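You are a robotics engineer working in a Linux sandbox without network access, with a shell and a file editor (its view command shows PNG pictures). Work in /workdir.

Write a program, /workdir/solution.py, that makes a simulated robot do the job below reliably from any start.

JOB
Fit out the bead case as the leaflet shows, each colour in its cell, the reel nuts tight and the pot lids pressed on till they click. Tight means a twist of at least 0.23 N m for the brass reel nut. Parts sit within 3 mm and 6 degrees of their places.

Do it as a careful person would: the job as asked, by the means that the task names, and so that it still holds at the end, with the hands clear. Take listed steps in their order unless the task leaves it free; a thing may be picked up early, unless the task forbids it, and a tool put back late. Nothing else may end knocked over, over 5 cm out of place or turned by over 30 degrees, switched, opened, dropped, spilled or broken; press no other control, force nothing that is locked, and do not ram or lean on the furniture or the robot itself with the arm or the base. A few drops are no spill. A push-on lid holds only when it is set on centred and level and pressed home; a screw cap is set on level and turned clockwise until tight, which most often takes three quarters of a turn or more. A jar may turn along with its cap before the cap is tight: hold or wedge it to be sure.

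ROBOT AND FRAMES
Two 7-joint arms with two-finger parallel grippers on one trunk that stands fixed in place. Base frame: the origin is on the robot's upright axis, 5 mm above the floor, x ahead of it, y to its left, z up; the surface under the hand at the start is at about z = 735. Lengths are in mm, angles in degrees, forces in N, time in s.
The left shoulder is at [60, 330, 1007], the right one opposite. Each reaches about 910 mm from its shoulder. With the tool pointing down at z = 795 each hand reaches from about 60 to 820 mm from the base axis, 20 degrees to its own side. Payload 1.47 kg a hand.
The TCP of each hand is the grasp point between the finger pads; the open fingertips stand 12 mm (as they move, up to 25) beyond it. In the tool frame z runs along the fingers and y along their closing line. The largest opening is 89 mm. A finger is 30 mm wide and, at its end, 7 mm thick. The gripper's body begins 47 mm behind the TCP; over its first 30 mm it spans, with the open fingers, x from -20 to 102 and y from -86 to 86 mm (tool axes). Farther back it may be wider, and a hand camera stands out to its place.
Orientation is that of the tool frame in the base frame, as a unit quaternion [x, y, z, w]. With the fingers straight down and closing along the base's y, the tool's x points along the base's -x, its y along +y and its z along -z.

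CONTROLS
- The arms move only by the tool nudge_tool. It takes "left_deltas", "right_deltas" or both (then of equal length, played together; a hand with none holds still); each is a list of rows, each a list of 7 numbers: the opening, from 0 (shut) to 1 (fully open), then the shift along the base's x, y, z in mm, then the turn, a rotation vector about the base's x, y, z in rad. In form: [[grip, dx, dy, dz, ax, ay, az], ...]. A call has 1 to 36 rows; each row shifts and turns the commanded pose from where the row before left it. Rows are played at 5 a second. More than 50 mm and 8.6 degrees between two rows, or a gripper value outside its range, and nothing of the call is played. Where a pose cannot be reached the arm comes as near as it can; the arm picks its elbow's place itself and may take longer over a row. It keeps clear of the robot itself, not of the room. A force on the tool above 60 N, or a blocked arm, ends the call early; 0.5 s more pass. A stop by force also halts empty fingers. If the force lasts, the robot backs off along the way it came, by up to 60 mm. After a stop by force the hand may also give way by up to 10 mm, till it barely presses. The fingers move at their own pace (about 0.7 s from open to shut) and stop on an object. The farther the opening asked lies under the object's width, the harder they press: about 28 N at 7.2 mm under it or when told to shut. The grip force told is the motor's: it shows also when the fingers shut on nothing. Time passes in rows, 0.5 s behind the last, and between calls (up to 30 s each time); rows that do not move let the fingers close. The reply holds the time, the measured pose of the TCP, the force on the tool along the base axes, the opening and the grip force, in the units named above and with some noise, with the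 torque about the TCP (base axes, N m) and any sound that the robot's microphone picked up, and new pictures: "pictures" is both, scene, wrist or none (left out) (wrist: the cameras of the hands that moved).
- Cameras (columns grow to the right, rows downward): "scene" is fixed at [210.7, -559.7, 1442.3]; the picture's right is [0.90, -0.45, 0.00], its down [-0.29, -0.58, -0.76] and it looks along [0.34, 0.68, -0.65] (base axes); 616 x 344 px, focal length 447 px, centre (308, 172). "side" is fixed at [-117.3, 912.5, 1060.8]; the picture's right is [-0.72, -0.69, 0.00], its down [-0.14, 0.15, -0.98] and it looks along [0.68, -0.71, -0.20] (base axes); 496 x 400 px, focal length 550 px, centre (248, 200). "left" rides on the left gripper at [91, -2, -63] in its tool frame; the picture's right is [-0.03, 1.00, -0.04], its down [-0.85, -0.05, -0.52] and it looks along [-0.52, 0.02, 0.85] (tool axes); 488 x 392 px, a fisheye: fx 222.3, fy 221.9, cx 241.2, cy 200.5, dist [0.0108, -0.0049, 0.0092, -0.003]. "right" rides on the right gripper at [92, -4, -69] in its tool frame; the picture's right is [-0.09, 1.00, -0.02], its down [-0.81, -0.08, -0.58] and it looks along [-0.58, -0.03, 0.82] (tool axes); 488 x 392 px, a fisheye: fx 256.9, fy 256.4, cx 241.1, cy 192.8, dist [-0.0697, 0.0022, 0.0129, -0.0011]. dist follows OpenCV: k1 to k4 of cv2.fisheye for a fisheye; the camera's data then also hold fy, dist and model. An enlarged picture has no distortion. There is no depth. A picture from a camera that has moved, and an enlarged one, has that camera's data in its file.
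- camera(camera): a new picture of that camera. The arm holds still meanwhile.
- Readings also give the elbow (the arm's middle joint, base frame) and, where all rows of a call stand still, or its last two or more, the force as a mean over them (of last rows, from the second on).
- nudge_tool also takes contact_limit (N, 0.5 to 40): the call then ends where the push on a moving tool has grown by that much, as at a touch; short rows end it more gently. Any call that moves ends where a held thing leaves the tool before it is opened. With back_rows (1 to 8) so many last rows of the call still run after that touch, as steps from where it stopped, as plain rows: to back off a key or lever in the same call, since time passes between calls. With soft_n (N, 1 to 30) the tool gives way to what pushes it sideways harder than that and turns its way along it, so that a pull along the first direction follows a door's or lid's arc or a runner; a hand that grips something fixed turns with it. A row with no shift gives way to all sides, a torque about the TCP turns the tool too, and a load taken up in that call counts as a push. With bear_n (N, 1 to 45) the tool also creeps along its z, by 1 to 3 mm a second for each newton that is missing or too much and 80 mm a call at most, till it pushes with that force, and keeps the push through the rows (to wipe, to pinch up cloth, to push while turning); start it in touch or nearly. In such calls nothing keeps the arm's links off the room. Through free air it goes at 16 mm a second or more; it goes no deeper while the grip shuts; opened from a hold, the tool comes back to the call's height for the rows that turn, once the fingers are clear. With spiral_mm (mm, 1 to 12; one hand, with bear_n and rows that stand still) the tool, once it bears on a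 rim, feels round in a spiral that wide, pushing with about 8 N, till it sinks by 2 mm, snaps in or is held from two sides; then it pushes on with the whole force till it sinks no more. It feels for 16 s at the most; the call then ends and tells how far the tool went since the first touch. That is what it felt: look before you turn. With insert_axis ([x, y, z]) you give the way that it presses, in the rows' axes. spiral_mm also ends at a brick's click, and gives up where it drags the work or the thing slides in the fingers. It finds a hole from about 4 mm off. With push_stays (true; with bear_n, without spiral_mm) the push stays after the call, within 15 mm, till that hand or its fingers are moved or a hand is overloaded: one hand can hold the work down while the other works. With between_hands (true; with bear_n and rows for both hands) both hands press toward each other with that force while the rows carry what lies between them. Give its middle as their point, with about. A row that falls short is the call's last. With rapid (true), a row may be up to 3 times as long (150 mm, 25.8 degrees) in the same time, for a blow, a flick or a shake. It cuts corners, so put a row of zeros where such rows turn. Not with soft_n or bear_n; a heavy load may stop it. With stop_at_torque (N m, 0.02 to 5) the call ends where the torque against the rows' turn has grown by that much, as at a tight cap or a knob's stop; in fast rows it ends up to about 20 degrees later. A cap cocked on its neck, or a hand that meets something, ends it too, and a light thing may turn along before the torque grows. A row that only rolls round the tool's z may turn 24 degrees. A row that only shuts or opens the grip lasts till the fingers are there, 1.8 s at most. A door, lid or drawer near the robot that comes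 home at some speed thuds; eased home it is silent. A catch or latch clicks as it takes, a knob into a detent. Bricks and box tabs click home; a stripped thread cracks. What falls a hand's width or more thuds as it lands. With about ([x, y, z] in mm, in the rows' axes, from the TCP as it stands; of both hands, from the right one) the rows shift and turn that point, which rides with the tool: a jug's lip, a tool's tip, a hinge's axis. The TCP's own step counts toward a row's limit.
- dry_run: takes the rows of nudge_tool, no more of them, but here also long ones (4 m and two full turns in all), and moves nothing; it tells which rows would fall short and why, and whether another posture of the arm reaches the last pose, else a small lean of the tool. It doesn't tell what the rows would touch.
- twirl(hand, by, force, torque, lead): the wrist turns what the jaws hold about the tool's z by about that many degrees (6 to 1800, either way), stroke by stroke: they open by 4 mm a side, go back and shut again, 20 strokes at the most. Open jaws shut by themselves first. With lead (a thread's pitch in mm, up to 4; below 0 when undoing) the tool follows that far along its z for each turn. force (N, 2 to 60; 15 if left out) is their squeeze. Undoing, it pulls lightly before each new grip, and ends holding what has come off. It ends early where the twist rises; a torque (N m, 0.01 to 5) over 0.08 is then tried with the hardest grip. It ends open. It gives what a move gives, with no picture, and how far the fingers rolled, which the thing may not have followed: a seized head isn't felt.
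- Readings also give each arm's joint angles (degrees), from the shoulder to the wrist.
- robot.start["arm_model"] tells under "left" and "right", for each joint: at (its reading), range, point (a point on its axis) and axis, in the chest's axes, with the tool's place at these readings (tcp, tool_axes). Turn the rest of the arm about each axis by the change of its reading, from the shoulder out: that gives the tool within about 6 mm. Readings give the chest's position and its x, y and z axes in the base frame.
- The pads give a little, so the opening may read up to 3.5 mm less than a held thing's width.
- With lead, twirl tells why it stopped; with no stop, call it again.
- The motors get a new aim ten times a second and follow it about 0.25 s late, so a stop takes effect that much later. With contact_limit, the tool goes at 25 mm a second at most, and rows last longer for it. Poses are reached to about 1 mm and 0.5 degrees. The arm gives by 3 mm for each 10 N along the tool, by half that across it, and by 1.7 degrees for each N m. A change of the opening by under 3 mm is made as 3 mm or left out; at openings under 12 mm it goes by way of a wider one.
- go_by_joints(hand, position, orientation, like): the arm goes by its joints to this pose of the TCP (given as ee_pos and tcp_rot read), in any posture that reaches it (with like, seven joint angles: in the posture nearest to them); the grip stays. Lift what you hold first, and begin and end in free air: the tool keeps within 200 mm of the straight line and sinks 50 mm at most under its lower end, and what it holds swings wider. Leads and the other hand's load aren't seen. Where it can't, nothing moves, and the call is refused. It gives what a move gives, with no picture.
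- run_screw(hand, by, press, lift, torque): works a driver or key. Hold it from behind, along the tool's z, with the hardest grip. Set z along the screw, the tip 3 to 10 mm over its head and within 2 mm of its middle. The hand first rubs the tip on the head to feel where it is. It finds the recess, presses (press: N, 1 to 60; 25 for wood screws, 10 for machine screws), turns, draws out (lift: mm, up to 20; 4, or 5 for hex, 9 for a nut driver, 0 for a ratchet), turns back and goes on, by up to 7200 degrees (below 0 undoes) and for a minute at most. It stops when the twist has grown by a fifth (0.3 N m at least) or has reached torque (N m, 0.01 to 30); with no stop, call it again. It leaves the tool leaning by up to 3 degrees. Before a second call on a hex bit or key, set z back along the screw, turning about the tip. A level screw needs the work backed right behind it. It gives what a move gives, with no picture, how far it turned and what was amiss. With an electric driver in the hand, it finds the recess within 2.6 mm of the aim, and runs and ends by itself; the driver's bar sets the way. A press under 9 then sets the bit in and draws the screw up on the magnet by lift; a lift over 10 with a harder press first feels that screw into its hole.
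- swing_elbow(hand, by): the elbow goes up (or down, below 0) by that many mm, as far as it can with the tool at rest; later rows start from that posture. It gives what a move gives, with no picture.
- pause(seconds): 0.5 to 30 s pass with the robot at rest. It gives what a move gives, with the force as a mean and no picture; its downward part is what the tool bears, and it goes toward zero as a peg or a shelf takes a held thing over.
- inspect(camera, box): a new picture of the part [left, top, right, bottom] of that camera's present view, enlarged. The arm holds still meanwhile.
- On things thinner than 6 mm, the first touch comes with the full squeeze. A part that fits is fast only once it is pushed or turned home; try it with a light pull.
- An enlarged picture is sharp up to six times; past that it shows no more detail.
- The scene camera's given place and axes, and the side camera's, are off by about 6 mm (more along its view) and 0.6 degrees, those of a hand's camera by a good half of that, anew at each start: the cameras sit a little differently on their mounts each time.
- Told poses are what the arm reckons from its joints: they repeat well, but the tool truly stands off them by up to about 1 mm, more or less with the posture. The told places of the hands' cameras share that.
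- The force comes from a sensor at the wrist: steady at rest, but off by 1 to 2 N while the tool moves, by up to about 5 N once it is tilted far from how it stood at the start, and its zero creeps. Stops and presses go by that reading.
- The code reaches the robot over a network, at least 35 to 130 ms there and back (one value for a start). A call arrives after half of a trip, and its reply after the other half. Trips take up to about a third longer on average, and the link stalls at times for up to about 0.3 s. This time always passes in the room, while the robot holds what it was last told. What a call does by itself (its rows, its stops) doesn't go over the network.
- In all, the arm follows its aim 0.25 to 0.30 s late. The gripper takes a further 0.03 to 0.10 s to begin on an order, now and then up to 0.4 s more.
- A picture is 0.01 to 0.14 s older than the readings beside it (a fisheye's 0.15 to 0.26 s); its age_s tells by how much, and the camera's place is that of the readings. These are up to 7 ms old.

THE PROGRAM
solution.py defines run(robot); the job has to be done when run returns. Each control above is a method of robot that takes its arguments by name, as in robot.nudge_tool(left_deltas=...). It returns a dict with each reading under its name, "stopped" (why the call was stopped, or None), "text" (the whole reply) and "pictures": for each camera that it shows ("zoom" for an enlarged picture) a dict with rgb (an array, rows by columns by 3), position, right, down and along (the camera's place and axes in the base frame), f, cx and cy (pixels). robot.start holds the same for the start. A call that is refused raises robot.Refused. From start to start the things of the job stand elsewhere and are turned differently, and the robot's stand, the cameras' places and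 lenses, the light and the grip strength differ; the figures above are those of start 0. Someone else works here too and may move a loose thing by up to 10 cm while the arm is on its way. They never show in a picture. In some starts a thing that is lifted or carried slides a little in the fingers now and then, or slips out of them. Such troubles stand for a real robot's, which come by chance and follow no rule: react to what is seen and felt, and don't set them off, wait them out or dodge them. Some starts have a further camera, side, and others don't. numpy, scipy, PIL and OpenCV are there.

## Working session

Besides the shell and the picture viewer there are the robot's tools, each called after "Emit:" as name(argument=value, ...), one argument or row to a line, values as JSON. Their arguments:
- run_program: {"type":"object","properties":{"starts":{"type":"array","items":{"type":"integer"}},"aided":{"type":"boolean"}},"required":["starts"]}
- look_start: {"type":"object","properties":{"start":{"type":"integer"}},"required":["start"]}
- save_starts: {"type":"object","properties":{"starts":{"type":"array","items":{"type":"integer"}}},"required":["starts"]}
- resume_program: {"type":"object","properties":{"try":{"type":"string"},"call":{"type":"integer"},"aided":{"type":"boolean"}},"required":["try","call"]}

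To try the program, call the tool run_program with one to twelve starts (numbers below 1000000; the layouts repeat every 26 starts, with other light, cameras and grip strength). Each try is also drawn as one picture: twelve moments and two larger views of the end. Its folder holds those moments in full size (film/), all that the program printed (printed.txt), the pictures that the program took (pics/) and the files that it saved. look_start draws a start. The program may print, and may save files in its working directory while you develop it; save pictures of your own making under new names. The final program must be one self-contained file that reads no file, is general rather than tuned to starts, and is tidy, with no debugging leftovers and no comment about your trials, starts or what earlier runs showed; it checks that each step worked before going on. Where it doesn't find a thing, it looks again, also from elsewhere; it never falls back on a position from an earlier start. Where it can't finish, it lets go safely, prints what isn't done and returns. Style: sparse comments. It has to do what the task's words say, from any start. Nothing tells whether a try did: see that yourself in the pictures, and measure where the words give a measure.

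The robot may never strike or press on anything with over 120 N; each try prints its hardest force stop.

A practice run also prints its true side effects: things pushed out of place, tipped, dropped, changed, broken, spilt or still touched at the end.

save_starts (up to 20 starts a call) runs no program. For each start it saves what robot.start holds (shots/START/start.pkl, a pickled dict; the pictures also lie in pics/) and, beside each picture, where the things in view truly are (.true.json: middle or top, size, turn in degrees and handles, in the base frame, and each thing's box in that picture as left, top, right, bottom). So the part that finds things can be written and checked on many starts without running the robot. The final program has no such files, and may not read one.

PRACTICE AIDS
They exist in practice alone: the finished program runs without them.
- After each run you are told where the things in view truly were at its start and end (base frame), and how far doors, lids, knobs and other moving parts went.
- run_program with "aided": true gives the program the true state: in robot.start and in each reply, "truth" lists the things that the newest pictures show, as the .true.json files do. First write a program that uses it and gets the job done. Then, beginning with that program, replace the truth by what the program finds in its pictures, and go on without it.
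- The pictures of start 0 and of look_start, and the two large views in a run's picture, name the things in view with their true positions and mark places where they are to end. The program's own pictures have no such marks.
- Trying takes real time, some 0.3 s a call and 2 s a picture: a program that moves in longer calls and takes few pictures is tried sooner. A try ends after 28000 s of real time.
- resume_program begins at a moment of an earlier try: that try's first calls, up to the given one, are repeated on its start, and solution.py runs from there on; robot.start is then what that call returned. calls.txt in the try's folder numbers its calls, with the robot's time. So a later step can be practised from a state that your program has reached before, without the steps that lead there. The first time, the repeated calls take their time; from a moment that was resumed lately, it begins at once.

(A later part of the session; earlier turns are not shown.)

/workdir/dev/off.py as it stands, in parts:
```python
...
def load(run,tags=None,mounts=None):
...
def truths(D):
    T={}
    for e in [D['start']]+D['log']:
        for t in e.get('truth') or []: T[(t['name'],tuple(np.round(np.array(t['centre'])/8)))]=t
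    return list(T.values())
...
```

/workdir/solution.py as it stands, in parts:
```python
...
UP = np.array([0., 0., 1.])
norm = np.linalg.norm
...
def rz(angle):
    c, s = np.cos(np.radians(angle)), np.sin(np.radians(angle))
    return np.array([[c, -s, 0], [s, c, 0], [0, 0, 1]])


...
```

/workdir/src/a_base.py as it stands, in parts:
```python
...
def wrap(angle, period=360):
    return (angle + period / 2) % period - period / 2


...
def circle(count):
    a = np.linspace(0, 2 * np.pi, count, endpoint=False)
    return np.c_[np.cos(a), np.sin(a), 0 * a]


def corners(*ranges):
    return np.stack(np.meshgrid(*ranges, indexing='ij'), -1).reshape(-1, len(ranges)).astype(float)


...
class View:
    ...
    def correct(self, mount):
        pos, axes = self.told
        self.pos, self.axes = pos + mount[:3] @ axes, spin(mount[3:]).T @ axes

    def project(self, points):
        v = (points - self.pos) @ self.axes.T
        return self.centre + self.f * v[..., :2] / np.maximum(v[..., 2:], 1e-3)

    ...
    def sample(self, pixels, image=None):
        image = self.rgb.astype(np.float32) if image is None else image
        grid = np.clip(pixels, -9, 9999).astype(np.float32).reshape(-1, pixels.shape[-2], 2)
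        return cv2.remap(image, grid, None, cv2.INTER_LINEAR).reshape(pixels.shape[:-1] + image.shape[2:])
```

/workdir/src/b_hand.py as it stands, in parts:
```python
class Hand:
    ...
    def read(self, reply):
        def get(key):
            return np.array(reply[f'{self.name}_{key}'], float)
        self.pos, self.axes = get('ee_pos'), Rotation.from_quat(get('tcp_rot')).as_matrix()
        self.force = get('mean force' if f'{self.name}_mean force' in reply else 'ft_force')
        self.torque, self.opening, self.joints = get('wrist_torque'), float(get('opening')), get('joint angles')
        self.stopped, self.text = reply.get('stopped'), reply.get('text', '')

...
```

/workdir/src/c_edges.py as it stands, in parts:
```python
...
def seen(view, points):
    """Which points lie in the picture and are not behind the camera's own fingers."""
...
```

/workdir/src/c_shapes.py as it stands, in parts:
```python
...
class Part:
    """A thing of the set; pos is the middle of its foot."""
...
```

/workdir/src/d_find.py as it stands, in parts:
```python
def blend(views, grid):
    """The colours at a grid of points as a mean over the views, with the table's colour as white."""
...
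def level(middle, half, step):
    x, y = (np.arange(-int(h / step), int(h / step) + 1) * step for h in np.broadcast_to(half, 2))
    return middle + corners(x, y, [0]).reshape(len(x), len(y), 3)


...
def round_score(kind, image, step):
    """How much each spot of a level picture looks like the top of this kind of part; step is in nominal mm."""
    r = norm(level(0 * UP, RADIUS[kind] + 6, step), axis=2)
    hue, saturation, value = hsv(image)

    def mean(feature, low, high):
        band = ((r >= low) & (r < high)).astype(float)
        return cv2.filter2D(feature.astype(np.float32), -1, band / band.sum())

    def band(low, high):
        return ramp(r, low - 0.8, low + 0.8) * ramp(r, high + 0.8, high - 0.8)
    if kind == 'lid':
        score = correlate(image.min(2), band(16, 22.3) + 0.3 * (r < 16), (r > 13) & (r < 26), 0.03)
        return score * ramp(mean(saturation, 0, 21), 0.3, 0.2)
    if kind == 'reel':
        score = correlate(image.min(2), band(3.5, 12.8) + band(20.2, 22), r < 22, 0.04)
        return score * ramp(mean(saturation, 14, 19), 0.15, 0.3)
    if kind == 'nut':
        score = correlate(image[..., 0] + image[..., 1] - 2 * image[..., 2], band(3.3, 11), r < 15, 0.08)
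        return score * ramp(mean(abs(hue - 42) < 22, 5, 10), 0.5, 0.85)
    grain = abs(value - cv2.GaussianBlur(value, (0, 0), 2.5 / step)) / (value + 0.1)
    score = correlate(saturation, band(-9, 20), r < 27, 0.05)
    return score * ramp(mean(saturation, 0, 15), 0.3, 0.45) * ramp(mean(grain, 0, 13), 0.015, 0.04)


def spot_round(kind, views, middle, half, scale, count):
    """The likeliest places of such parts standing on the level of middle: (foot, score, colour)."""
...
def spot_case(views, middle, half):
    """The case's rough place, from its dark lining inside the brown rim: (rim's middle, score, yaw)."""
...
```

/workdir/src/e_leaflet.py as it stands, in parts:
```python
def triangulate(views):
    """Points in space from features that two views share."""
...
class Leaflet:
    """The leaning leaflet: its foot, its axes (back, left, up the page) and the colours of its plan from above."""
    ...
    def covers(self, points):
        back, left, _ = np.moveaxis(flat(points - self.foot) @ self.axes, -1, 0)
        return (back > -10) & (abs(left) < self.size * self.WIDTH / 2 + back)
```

```bash
cd /workdir; cat > dev/t2.py <<'E'
exec(open('/workdir/dev/off.py').read())
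cal=pickle.load(open('/workdir/tmp/cal.pkl','rb'))
out={}
for s in [26,53,28,55,30,31,32,33,34,35,36,37]:
    c=cal[s]; t0=time.time()
    D,V=load(f'021_start{s}',['survey','case'])
    rim,score,yaw=spot_case([v for v in V if v.tag=='survey'],np.array([580,0,775]),(380,700))
    pos=rim-RIM*UP
    V=[v for v in V if seen(v,rim+corners([-60,60],[-60,60],[0])).sum()>=2]
    # stage 1: per hand
    X=[]
    for hand in ('left','right'):
        W=[v for v in V if v.hand==hand]
        def place(x):
            for v in W: v.correct(x[5:11])
            return pos+x[:3],rz(yaw+x[3])*(1.02+x[4])
        x,sh=fit(W,case_edges,place,[10,10,10,3,.05]+[3,3,3,.5,.5,.5],(20,16,12,10,8,6,5,4,3,2,1))
        print(s,hand,len(W),round(sh,2),pos+x[:3]-c['pos'],round(wrap(yaw+x[3]-c['yaw'],180),2),round(1.02+x[4]-c['scale'],4),x[5:],round(time.time()-t0,1),flush=True)
E
python dev/t2.py
```

```text
26 left 12 0.73 [ 0.33 -0.27 -0.03] 0.07 -0.0 [-2.46 -3.61  2.13  0.08  0.03 -0.24] 1.6
26 right 10 0.8 [-0.08  0.03  0.24] -0.02 0.0001 [ 0.78 -0.03 -2.48  0.27  0.26  0.05] 2.4
53 left 14 0.65 [-0.2  -0.18 -0.91] -0.02 0.0009 [3.24 4.71 0.99 0.48 0.48 0.03] 1.6
53 right 10 0.74 [ 0.17  0.17 -0.03] 0.01 0.0011 [ 0.67  1.09 -1.83 -0.21  0.    0.12] 2.2
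28 left 13 0.73 [0.04 0.21 0.38] 0.04 0.0009 [ 0.96 -0.52 -6.52 -0.12 -0.06  0.04] 1.5
28 right 12 0.69 [-0.05 -0.42  0.76] -0.04 -0.0018 [ 1.06  2.74 -0.4  -0.29  0.14 -0.2 ] 2.1
55 left 10 0.71 [-0.44  1.35  1.28] 0.07 -0.0044 [-2.02 -0.4   5.92 -0.01  0.41  0.06] 1.3
55 right 13 0.72 [ 0.06 -0.2   0.59] -0.04 -0.0006 [-1.45  3.61 -0.24 -0.1  -0.32  0.29] 2.0
30 left 10 0.68 [-0.42  0.59  1.5 ] 0.07 -0.0016 [-0.06  2.09  0.2  -0.18  0.07  0.11] 1.3
30 right 13 0.54 [-0.09 -1.59  2.47] -0.1 -0.0036 [-3.09  2.85  0.09  0.23  0.43 -0.02] 2.0
31 left 11 0.65 [-1.19 -0.63  0.38] 0.0 -0.0008 [-1.25 -1.57  7.79 -0.06  0.08 -0.06] 1.3
31 right 13 0.68 [0.36 0.23 0.01] -0.03 0.0005 [ 0.38  4.46 -6.03 -0.02 -0.14  0.21] 2.0
32 left 11 0.77 [-0.29 -0.1   0.35] -0.01 0.0001 [-2.27  2.64  9.82  0.36 -0.14 -0.05] 1.4
32 right 14 0.64 [ 1.    0.16 -0.89] -0.01 -0.0001 [-2.81  0.59 -4.02 -0.04 -0.46 -0.07] 2.3
33 left 12 0.78 [ 0.09  0.2  -0.82] 0.08 0.0018 [ 2.06 -1.34  9.1   0.03  0.12 -0.12] 1.5
33 right 12 0.63 [-0.02  0.26 -1.7 ] 0.01 0.001 [ 0.52 -1.92 -0.56 -0.04  0.   -0.02] 2.2
34 left 13 0.7 [-0.52  0.47  0.51] -0.01 -0.0017 [ 0.52 -0.96  0.15  0.2   0.27  0.09] 1.6
34 right 11 0.75 [ 0.02 -0.29  0.84] -0.03 -0.0012 [ 2.95  1.27  6.17 -0.04 -0.02  0.3 ] 2.2
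35 left 10 0.72 [ 0.06 -0.21 -0.29] -0.01 0.0002 [ 0.67 -1.54  0.77  0.01 -0.   -0.08] 1.4
35 right 13 0.61 [-0.08  0.26  0.27] 0.01 0.0001 [-0.2   1.37  2.76  0.06 -0.1   0.02] 2.1
36 left 14 0.66 [ 0.14 -0.13 -0.5 ] -0.03 0.0006 [-1.91  1.02  4.66  0.04  0.27  0.17] 1.7
36 right 10 0.72 [-0.25 -0.08  0.81] 0.03 -0.0004 [ 1.98  1.3   3.71 -0.26  0.19  0.19] 2.3
37 left 14 0.75 [0.19 0.06 0.62] 0.04 -0.0002 [-4.16 -0.51  4.45 -0.03 -0.64  0.  ] 1.6
37 right 10 0.71 [-0.15 -0.04 -0.66] -0.02 0.0007 [-0.17 -3.38 -3.48 -0.08  0.23  0.03] 2.1
```

```bash
cd /workdir; cat > dev/t2.py <<'E'
exec(open('/workdir/dev/off.py').read())
cal=pickle.load(open('/workdir/tmp/cal.pkl','rb'))
cal[33].update(left=np.array([2.06,-1.34,9.1,0.03,0.12,-0.12]),right=np.array([0.52,-1.92,-0.56,-0.04,0.,-0.02])); pickle.dump(cal,open('/workdir/tmp/cal.pkl','wb'))
for s in map(int,sys.argv[1:]):
    c=cal[s]; k=c['scale']; z=c['pos'][2]; t0=time.time()
    D,V=load(f'021_start{s}',['survey'],c); T=truths(D)
    ring=c['pos']+np.vstack([circle(40)*r for r in (150,170,190)])
    for hand in ('left','right'):
        W=[v for v in V if v.hand==hand]
        px=np.vstack([v.sample(v.project(ring))[seen(v,ring)] for v in W]); px=px[px.min(1)>.6*np.percentile(px.min(1),80)]
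        tint=np.median(px/px.mean(1)[:,None],axis=0)
        for v in W: v.white=v.white.mean()*tint
    L=Leaflet(V,triangulate(V),z)
    print(s,end=' ')
    def err(p,kind):
        t=min([(norm(p[:2]-t['centre'][:2]),) for t in T if t['name'].endswith(kind)]+[(99,)])[0]; return f'/{t:.1f}' if t<20 else ''
    for kind,n in [('pot',6),('reel',2),('lid',6),('nut',2)]:
        print('\n   ',kind,end=' ')
        for p,sc,col in spot_round(kind,V,np.array([580,0,z]),(380,700),k,n+4):
            if L.covers(p) or (abs((p-c['pos'])@rz(c['yaw']))[:2]<k*CASE_HALF+10).all() or sc<.25: continue
            P=Part(kind,p,0,col); W=[v for v in V if seen(v,p+RADIUS[kind]*circle(6)+HEIGHT[kind]*UP).all()]
            x,sh=fit(W,P.edges,lambda x:(p+x[:3],np.eye(3)*k),[3,3,3],(3,2,1.5)) if W else (np.zeros(3),0)
            g=level(p,RADIUS[kind]+20,2); im=blend(V,g)[norm(g-p,axis=2)>RADIUS[kind]+10]; a=np.median(im/im.mean(1)[:,None],axis=0)
            print(f'[{sc:.2f} {sh:.2f} z{x[2]:.1f} c{np.ptp(a)*100:.0f}{err(p+x,kind)}]',end=' ')
    print(round(time.time()-t0),flush=True)
E
sed -i 's/ramp(mean(grain, 0, 13), 0.015, 0.04)/ramp(mean(grain, 0, 13), 0.008, 0.028)/' src/d_find.py
(python dev/t2.py 26 53 28 > tmp/o1 & python dev/t2.py 55 30 31 > tmp/o2; wait; cat tmp/o1 tmp/o2)
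```

```text
26 
    pot [0.94 0.52 z-1.2 c1/0.6] [0.94 0.45 z-2.0 c1/0.7] [0.94 0.30 z-0.8 c2/0.5] [0.94 0.38 z-1.4 c1/0.2] [0.93 0.37 z-0.8 c1/0.3] [0.92 0.31 z-0.8 c1/0.5] [0.59 0.06 z1.1 c11] [0.53 0.04 z0.0 c14] [0.52 0.06 z-1.2 c9] 
    reel [0.90 0.53 z0.1 c1/0.2] [0.87 0.59 z0.3 c1/0.7] [0.39 0.26 z0.1 c8] [0.33 0.12 z0.2 c13] [0.33 0.25 z0.6 c10] 
    lid [0.87 0.79 z0.2 c0] [0.85 0.71 z0.5 c1/0.3] [0.81 0.83 z-0.2 c1/0.5] [0.78 0.85 z0.1 c1/0.8] [0.76 0.86 z0.2 c1] [0.75 0.87 z0.2 c1] [0.62 0.09 z0.2 c0] [0.58 0.09 z0.4 c1] [0.58 0.08 z1.1 c0] 
    nut [0.94 0.37 z-1.6 c1] [0.92 0.64 z-0.1 c9] [0.87 0.38 z-0.5 c1] 11
53 
    pot [0.95 0.44 z-0.2 c1/1.4] [0.94 0.40 z-0.7 c1/1.3] [0.94 0.39 z-1.4 c3/1.4] [0.94 0.36 z-1.1 c1/1.8] [0.93 0.37 z-0.8 c1/1.2] [0.91 0.40 z-2.1 c1/1.2] [0.48 0.05 z0.8 c19] [0.40 0.06 z-1.5 c14] [0.39 0.06 z-0.8 c49] [0.36 0.04 z-0.2 c12] 
    reel [0.88 0.62 z0.8 c1/1.7] [0.88 0.65 z0.4 c1/1.4] [0.45 0.29 z-0.6 c9] [0.33 0.16 z-0.0 c29] [0.32 0.15 z-1.2 c11] [0.28 0.09 z0.1 c26] 
    lid [0.82 0.85 z0.1 c0/1.4] [0.82 0.88 z-0.9 c0] [0.80 0.83 z0.9 c0/2.1] [0.80 0.84 z-0.3 c0] [0.77 0.83 z-0.1 c0/1.8] [0.76 0.84 z-0.6 c0] [0.61 0.13 z2.3 c0] [0.59 0.12 z3.3 c0] [0.57 0.07 z0.2 c0] [0.39 0.11 z-1.1 c1] 
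    nut [0.93 0.41 z-0.9 c0] [0.91 0.64 z-0.7 c9] [0.90 0.56 z-1.3 c1] [0.53 0.22 z0.2 c2] [0.52 0.19 z-0.1 c4] 12
28 
    pot [0.94 0.43 z-0.7 c1/1.3] [0.94 0.44 z-1.8 c4/0.5] [0.94 0.33 z-0.6 c4/1.4] [0.93 0.39 z-0.1 c2/0.5] [0.92 0.38 z-1.3 c2/0.5] [0.92 0.25 z-1.4 c2/1.0] [0.75 0.05 z0.1 c11] [0.42 0.03 z-0.2 c48] [0.39 0.03 z-0.3 c49] [0.36 0.10 z-0.5 c11] 
    reel [0.91 0.66 z-0.4 c1/1.0] [0.85 0.62 z0.0 c3/1.6] [0.35 0.13 z1.7 c11] [0.29 0.30 z0.5 c12] 
    lid [0.83 0.81 z0.3 c2] [0.78 0.84 z0.5 c1] [0.76 0.86 z0.3 c1] [0.76 0.81 z-1.1 c1/1.4] [0.75 0.78 z-0.5 c2/0.2] [0.73 0.89 z-0.5 c1/0.6] [0.61 0.18 z-2.7 c2] [0.60 0.22 z-2.2 c2] [0.56 0.14 z-2.7 c0] 
    nut [0.88 0.62 z-0.0 c16] [0.87 0.40 z-1.0 c1] [0.82 0.39 z-1.1 c1] [0.46 0.19 z0.3 c15] [0.45 0.25 z0.2 c15] [0.40 0.01 z0.1 c11] 11
55 
    pot [0.94 0.41 z-1.4 c0/0.8] [0.93 0.36 z-1.3 c1/0.4] [0.92 0.38 z-0.3 c7/0.9] [0.92 0.30 z-0.6 c2/0.1] [0.91 0.34 z-0.4 c1/0.9] [0.88 0.20 z-1.3 c2/0.7] [0.44 0.03 z0.1 c32] [0.40 0.02 z-0.1 c4] [0.36 0.04 z-1.4 c35] 
    reel [0.88 0.49 z0.7 c1/0.6] [0.88 0.55 z0.7 c2/0.4] [0.46 0.21 z0.4 c11] [0.42 0.21 z-1.4 c18] [0.30 0.09 z0.1 c51] [0.29 0.13 z0.5 c39] 
    lid [0.80 0.82 z0.1 c1] [0.77 0.76 z0.4 c1/0.4] [0.77 0.66 z0.4 c1] [0.75 0.73 z-0.5 c1] [0.71 0.81 z1.4 c0/0.4] [0.69 0.68 z0.5 c0/0.7] [0.62 0.10 z-1.6 c1] [0.60 0.08 z-1.5 c1] [0.56 0.14 z-2.0 c1] [0.41 0.06 z1.4 c4] 
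    nut [0.90 0.37 z-1.2 c0] [0.88 0.37 z-0.4 c1] [0.87 0.67 z-1.4 c12] [0.76 0.23 z2.5 c1] [0.59 0.25 z-0.1 c1] [0.53 0.21 z0.1 c29] 12
30 
    pot [0.94 0.46 z-0.1 c2/0.5] [0.94 0.43 z-0.2 c10/1.0] [0.94 0.32 z-1.0 c5/0.3] [0.92 0.37 z-0.3 c3/0.2] [0.91 0.35 z-0.8 c18/0.2] [0.91 0.35 z-0.9 c3/0.6] [0.34 0.09 z1.0 c21] [0.31 0.08 z0.0 c12] [0.28 0.03 z0.1 c11] 
    reel [0.90 0.65 z-0.0 c1/1.3] [0.87 0.64 z-0.1 c2/0.7] [0.46 0.24 z-0.7 c13] [0.43 0.17 z0.9 c8] [0.36 0.26 z-0.4 c13] [0.29 0.11 z-1.3 c8] 
    lid [0.83 0.84 z-0.0 c0/0.8] [0.82 0.78 z0.7 c1] [0.82 0.83 z-0.1 c1/0.7] [0.79 0.78 z-0.2 c1/0.1] [0.79 0.75 z-0.1 c0] [0.78 0.75 z-0.1 c1] [0.61 0.14 z-2.2 c1] [0.57 0.17 z-1.7 c1] [0.57 0.10 z-1.0 c0] [0.41 0.09 z-0.1 c2] 
    nut [0.94 0.46 z-1.3 c1] [0.92 0.41 z-1.1 c0] [0.91 0.55 z-1.0 c14] [0.47 0.17 z0.6 c28] [0.36 0.07 z1.4 c2] [0.34 0.04 z-1.7 c0] 12
31 
    pot [0.94 0.36 z0.1 c4/0.5] [0.93 0.45 z-0.6 c1/1.3] [0.93 0.51 z-0.3 c2/1.2] [0.93 0.37 z-0.0 c1/1.3] [0.89 0.35 z-0.3 c1/0.6] [0.76 0.34 z-0.4 c3/1.1] [0.50 0.07 z0.8 c7] [0.43 0.00 z0.0 c1] 
    reel [0.89 0.61 z0.4 c1/1.1] [0.85 0.55 z-1.9 c1/1.6] [0.35 0.18 z3.9 c2] [0.34 0.31 z-2.6 c7] [0.33 0.05 z-0.7 c60] [0.33 0.12 z0.4 c11] 
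    lid [0.87 0.82 z0.6 c0/1.6] [0.85 0.74 z-0.1 c0] [0.84 0.86 z0.9 c0/1.6] [0.83 0.70 z-1.5 c0] [0.82 0.63 z0.2 c0] [0.82 0.86 z0.6 c0/0.9] [0.61 0.16 z-0.2 c1] [0.60 0.15 z0.8 c0] [0.56 0.09 z0.4 c1] [0.37 0.06 z0.2 c7] 
    nut [0.92 0.38 z-2.1 c0] [0.90 0.53 z-2.4 c8] [0.90 0.41 z-0.7 c1] [0.70 0.08 z0.3 c1] [0.50 0.22 z0.0 c6] [0.49 0.09 z1.5 c36] 11
```

```bash
cd /workdir; cat dev/e12.py | head -50; echo ------; cat dev/e15.py | head -50; echo -----; cat dev/e16.py | head -40; cut -c1-170 runs/017_start26/printed.txt | head -24; python - <<'E'
import pickle
D=pickle.load(open('/workdir/runs/021_start26/log.pkl','rb'))['start']
print(D['arm_model']['left']); print([k for k in D])
E
```

```text
def tq(R,n=5):
    v=[]
    for i in range(n):
        R.rows([[R.grip,0,0,0,0,0,0]]); v.append(R.t[2])
    return np.array(v)
def main(robot):
    R=H(robot,'right')
    T=np.array([536.9,190.4,789.2])
    r=robot.pause(seconds=1); print(r['text'])
    for i in range(14):
        r=R.rows([[0,0,0,0,0,0,-np.radians(3)]]*2); R.show('turn')
        v=tq(R); print(v,v.mean())
        R.zoom(T,35,'n' if i%2 else ''); print([(t['name'],t['centre'],t['yaw']) for t in LOG[-1]['truth'] if 'case' in t['name'] or 'reel' in t['name'] or 'nut' in t['name']])
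------
def main(robot):
    R=H(robot,'right')
    t=[t for t in robot.start['truth'] if ('reel' in t['name'] or 'pot' == t['name'][-3:]) and t['centre'][1]<0]
    t.sort(key=lambda t:'pot' in t['name'])
    for t in t[:2]:
        P=np.array(t['centre']); top=t['foot_top_z'][1]
        R.go([P[0],P[1],top+80],down(0),grip=.8,hold=1)
        r=R.zoom(P,60); t=[u for u in r['truth'] if u['name']==t['name']][0]; P=np.array(t['centre']); print(t['name'],P)
        R.go([P[0],P[1],top+80],down(0),grip=.8,hold=1)
        R.go([P[0],P[1],top+18],down(0),step=10,hold=2); R.jaws(0); R.show('shut')
        u=P[:2]-[60,-330]; u/=np.linalg.norm(u)
        out=[]
        for i in range(14):
            k=np.clip(R.f[:2]*.3,-1,1)-(u*1.0 if i<3 else 0)
            R.rows([[0,*k,-3,0,0,0]]); out.append((round(float(top+24-R.p[2]),1),float(R.f[2]),round(float(np.hypot(*R.f[:2])),1)))
            if R.f[2]>45 or R.p[2]<top-5: break
        print(out)
        R.go(R.p+[0,0,out[-1][1]*.65]); R.jaws(70); R.by([0,0,90])
-----
def main(robot):
    R=H(robot,'right'); L=H(robot,'left'); park(L); park(R)
    def pr(t): print(t,R.p,Rot.from_matrix(R.R@np.diag([-1.,1,-1])).as_euler('ZYX',degrees=True))
    R.go([550,0,900],down(180),hold=2); pr('start')
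    for i in range(12): R.rows([[1,.25,0,0,0,0,0]]); pr('x+.25')
    for i in range(12): R.rows([[1,-.25,0,0,0,0,0]]); pr('x-.25')
    for i in range(4): R.rows([[1,0,0,20,0,0,0]]); R.rows([[1,0,0,-20,0,0,0]]); pr('updown')
    for i in range(4): R.rows([[1,0,0,20,0,0,0]]+[[1,0,0,-4,0,0,0]]*5); pr('updown slow')
    a=np.radians(23.5)
    for i in range(4): R.rows([[1,0,0,0,0,0,a]]*5); R.rows([[1,0,0,0,0,0,-a]]*5); pr('roll')
    for i in range(4): R.rows([[1,0,0,0,0,0,a]]*5); R.jaws(30); R.rows([[R.grip,0,0,0,0,0,-a]]*5); R.jaws(89); pr('roll+jaws')
    for i in range(4): R.rows([[1,0,0,0,0,0,0]]*2); pr('hold')
    for i in range(4): R.rows([[1,40,20,0,0,0,0]]*3); R.rows([[1,-40,-20,0,0,0,0]]*3); pr('far')
    for i in range(4): R.rows([[1,0,0,0,0,0,0]]*2); pr('hold')
    for i in range(4): R.rows([[1,40,20,0,0,0,0]]*3+[[1,-40,-20,0,0,0,0]]*3); pr('far1')
    for i in range(2): R.rows([[1,0,0,0,0,0,0]]*2); pr('hold')
    for i in range(6): R.rows([[1,0,0,-1,0,0,0]]*5,contact_limit=2); pr('guard')
back t 283.3 [536.7 192.1 803.2] [-38.43  -0.73  -0.35] F [-0.2  0.1  0.1] T [-0.03 -0.04 -0.01] o 34.1 0.0 q7 -86  []
[('oak bead case', [513.0, 106.0, 762.0], 93.0), ('pink cord reel', [536.0, 193.0, 759.0], 19.0)]
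shut t 284.5 [536.6 192.3 803.3] [-38.43  -0.73  -0.35] F [0.  0.1 0.2] T [ 0.02 -0.03  0.04] o 22.0 27.5 q7 -86  []
step t 285.3 [536.5 192.3 803.3] [-39.62  -0.73  -0.34] F [-0.1  0.   0.2] T [-0.03  0.    0.24] o 22.0 28.1 q7 -85  []
step t 286.1 [536.4 192.4 803.3] [-41.36  -0.74  -0.33] F [0.1 0.3 0.2] T [-0.06  0.03  0.18] o 22.0 28.1 q7 -83  []
step t 286.9 [536.4 192.4 803.3] [-42.56  -0.59  -0.26] F [-0.2 -0.1  0.1] T [ 0.02 -0.03  0.18] o 22.3 27.9 q7 -82  []
step t 287.6 [536.4 192.4 803.3] [-44.15  -0.6   -0.25] F [-0.4 -0.1  0.2] T [-0.01 -0.03  0.19] o 22.3 27.8 q7 -80  []
step t 288.4 [536.5 192.3 803.3] [-45.9   -0.6   -0.24] F [-0.2 -0.1  0. ] T [-0.03  0.01  0.16] o 22.3 27.9 q7 -79  []
step t 289.2 [536.5 192.3 803.3] [-47.18  -0.65  -0.34] F [-0.1  0.1  0.2] T [-0.03 -0.02  0.16] o 22.3 28.3 q7 -77  []
step t 289.9 [536.6 192.2 803.3] [-48.92  -0.65  -0.33] F [0.2 0.1 0. ] T [ 0.07 -0.05  0.12] o 22.3 28.3 q7 -76  []
step t 290.7 [536.6 192.2 803.3] [-50.31  -0.66  -0.32] F [-0.5 -0.4  0.5] T [-0.06  0.01  0.12] o 22.3 27.4 q7 -75  []
step t 291.6 [536.5 192.2 803.3] [-51.95  -0.56  -0.36] F [0.  0.2 0.2] T [ 0.   -0.06  0.1 ] o 22.3 27.8 q7 -73  []
step t 292.4 [536.5 192.3 803.3] [-53.33  -0.67  -0.31] F [-0.5 -0.6  0.3] T [ 0.03 -0.04  0.09] o 22.3 27.7 q7 -72  []
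step t 293.2 [536.4 192.4 803.3] [-54.92  -0.62  -0.2 ] F [-0.3 -0.2  0. ] T [-0.04  0.    0.08] o 22.3 27.5 q7 -70  []
step t 293.9 [536.4 192.4 803.2] [-56.46  -0.62  -0.19] F [-0.1 -0.1  0.1] T [ 0.01 -0.03  0.06] o 22.0 27.6 q7 -69  []
step t 294.7 [536.4 192.4 803.2] [-58.    -0.62  -0.18] F [-0.7 -0.7  0.6] T [-0.03  0.    0.03] o 22.0 28.1 q7 -67  []
step t 295.5 [536.5 192.3 803.2] [-59.59  -0.63  -0.17] F [-0.2  0.   0.1] T [ 0.05 -0.06 -0.04] o 22.0 27.8 q7 -66  []
step t 296.3 [536.5 192.3 803.2] [-61.08  -0.63  -0.16] F [-0.5 -0.1  0.1] T [-0.06 -0.03  0.03] o 22.0 27.7 q7 -64  []
step t 297.0 [536.5 192.3 803.2] [-62.67  -0.53  -0.21] F [-0.4 -0.3  0.1] T [ 0.   -0.03  0.08] o 21.7 27.9 q7 -63  []
step t 297.8 [536.4 192.4 803.2] [-63.75  -0.53  -0.21] F [0.  0.1 0.2] T [-0.04 -0.02  0.13] o 21.7 27.8 q7 -62  []
step t 298.6 [536.3 192.5 803.2] [-65.25  -0.63  -0.14] F [-0.1 -0.1  0.2] T [-0.01 -0.02  0.18] o 21.7 28.0 q7 -60  []
step t 299.4 [536.3 192.3 803.2] [-66.49  -0.48  -0.1 ] F [-0.2  0.   0.2] T [ 0.   -0.06  0.2 ] o 22.0 27.2 q7 -59  []
step t 300.1 [536.3 192.3 803.2] [-68.08  -0.48  -0.09] F [-0.1  0.   0.1] T [ 0.03 -0.08  0.23] o 22.0 27.5 q7 -58  []
step t 300.9 [536.3 192.2 803.2] [-69.64  -0.54  -0.18] F [-0.7 -0.4  0.4] T [ 0.   -0.07  0.24] o 22.0 27.6 q7 -56  []
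{'at': [-63.58, -22.01, 52.22, 115.22, 17.56, 79.15, 163.11], 'range': [[-175.0, 175.0], [-116.0, 118.0], [-175.0, 175.0], [-3.0, 181.0], [-175.0, 175.0], [-95.0, 178.0], [-175.0, 175.0]], 'point': [[60.0, 330.0, 0.0], [60.0, 330.0, 0.0], [11.2, 231.7, 271.7], [61.6, 239.9, 283.7], [403.6, 319.2, 292.1], [403.6, 319.2, 292.1], [476.4, 341.2, 195.2]], 'axis': [[0.0, 0.0, -1.0], [-0.8956, 0.4449, 0.0], [0.1667, 0.3356, -0.9271], [-0.2226, 0.9288, 0.2962], [-0.94, -0.285, 0.1873], [-0.2902, 0.957, -0.0002], [-0.0009, -0.0001, 1.0]], 'slides': [False, False, False, False, False, False, False], 'tcp': [476.5, 341.3, 45.4], 'tool_axes': [[-1.0, 0.0004, -0.0009], [0.0004, 1.0, 0.0001], [0.0009, 0.0001, -1.0]]}
['stopped', 'text', 'time_s', 'left_ee_pos', 'left_tcp_rot', 'left_ft_force', 'left_wrist_torque', 'left_opening', 'left_grip_force', 'left_joint angles', 'left_elbow', 'right_ee_pos', 'right_tcp_rot', 'right_ft_force', 'right_wrist_torque', 'right_opening', 'right_grip_force', 'right_joint angles', 'right_elbow', 'chest position', 'chest axes', 'truth', 'pictures', 'arm_model']
```

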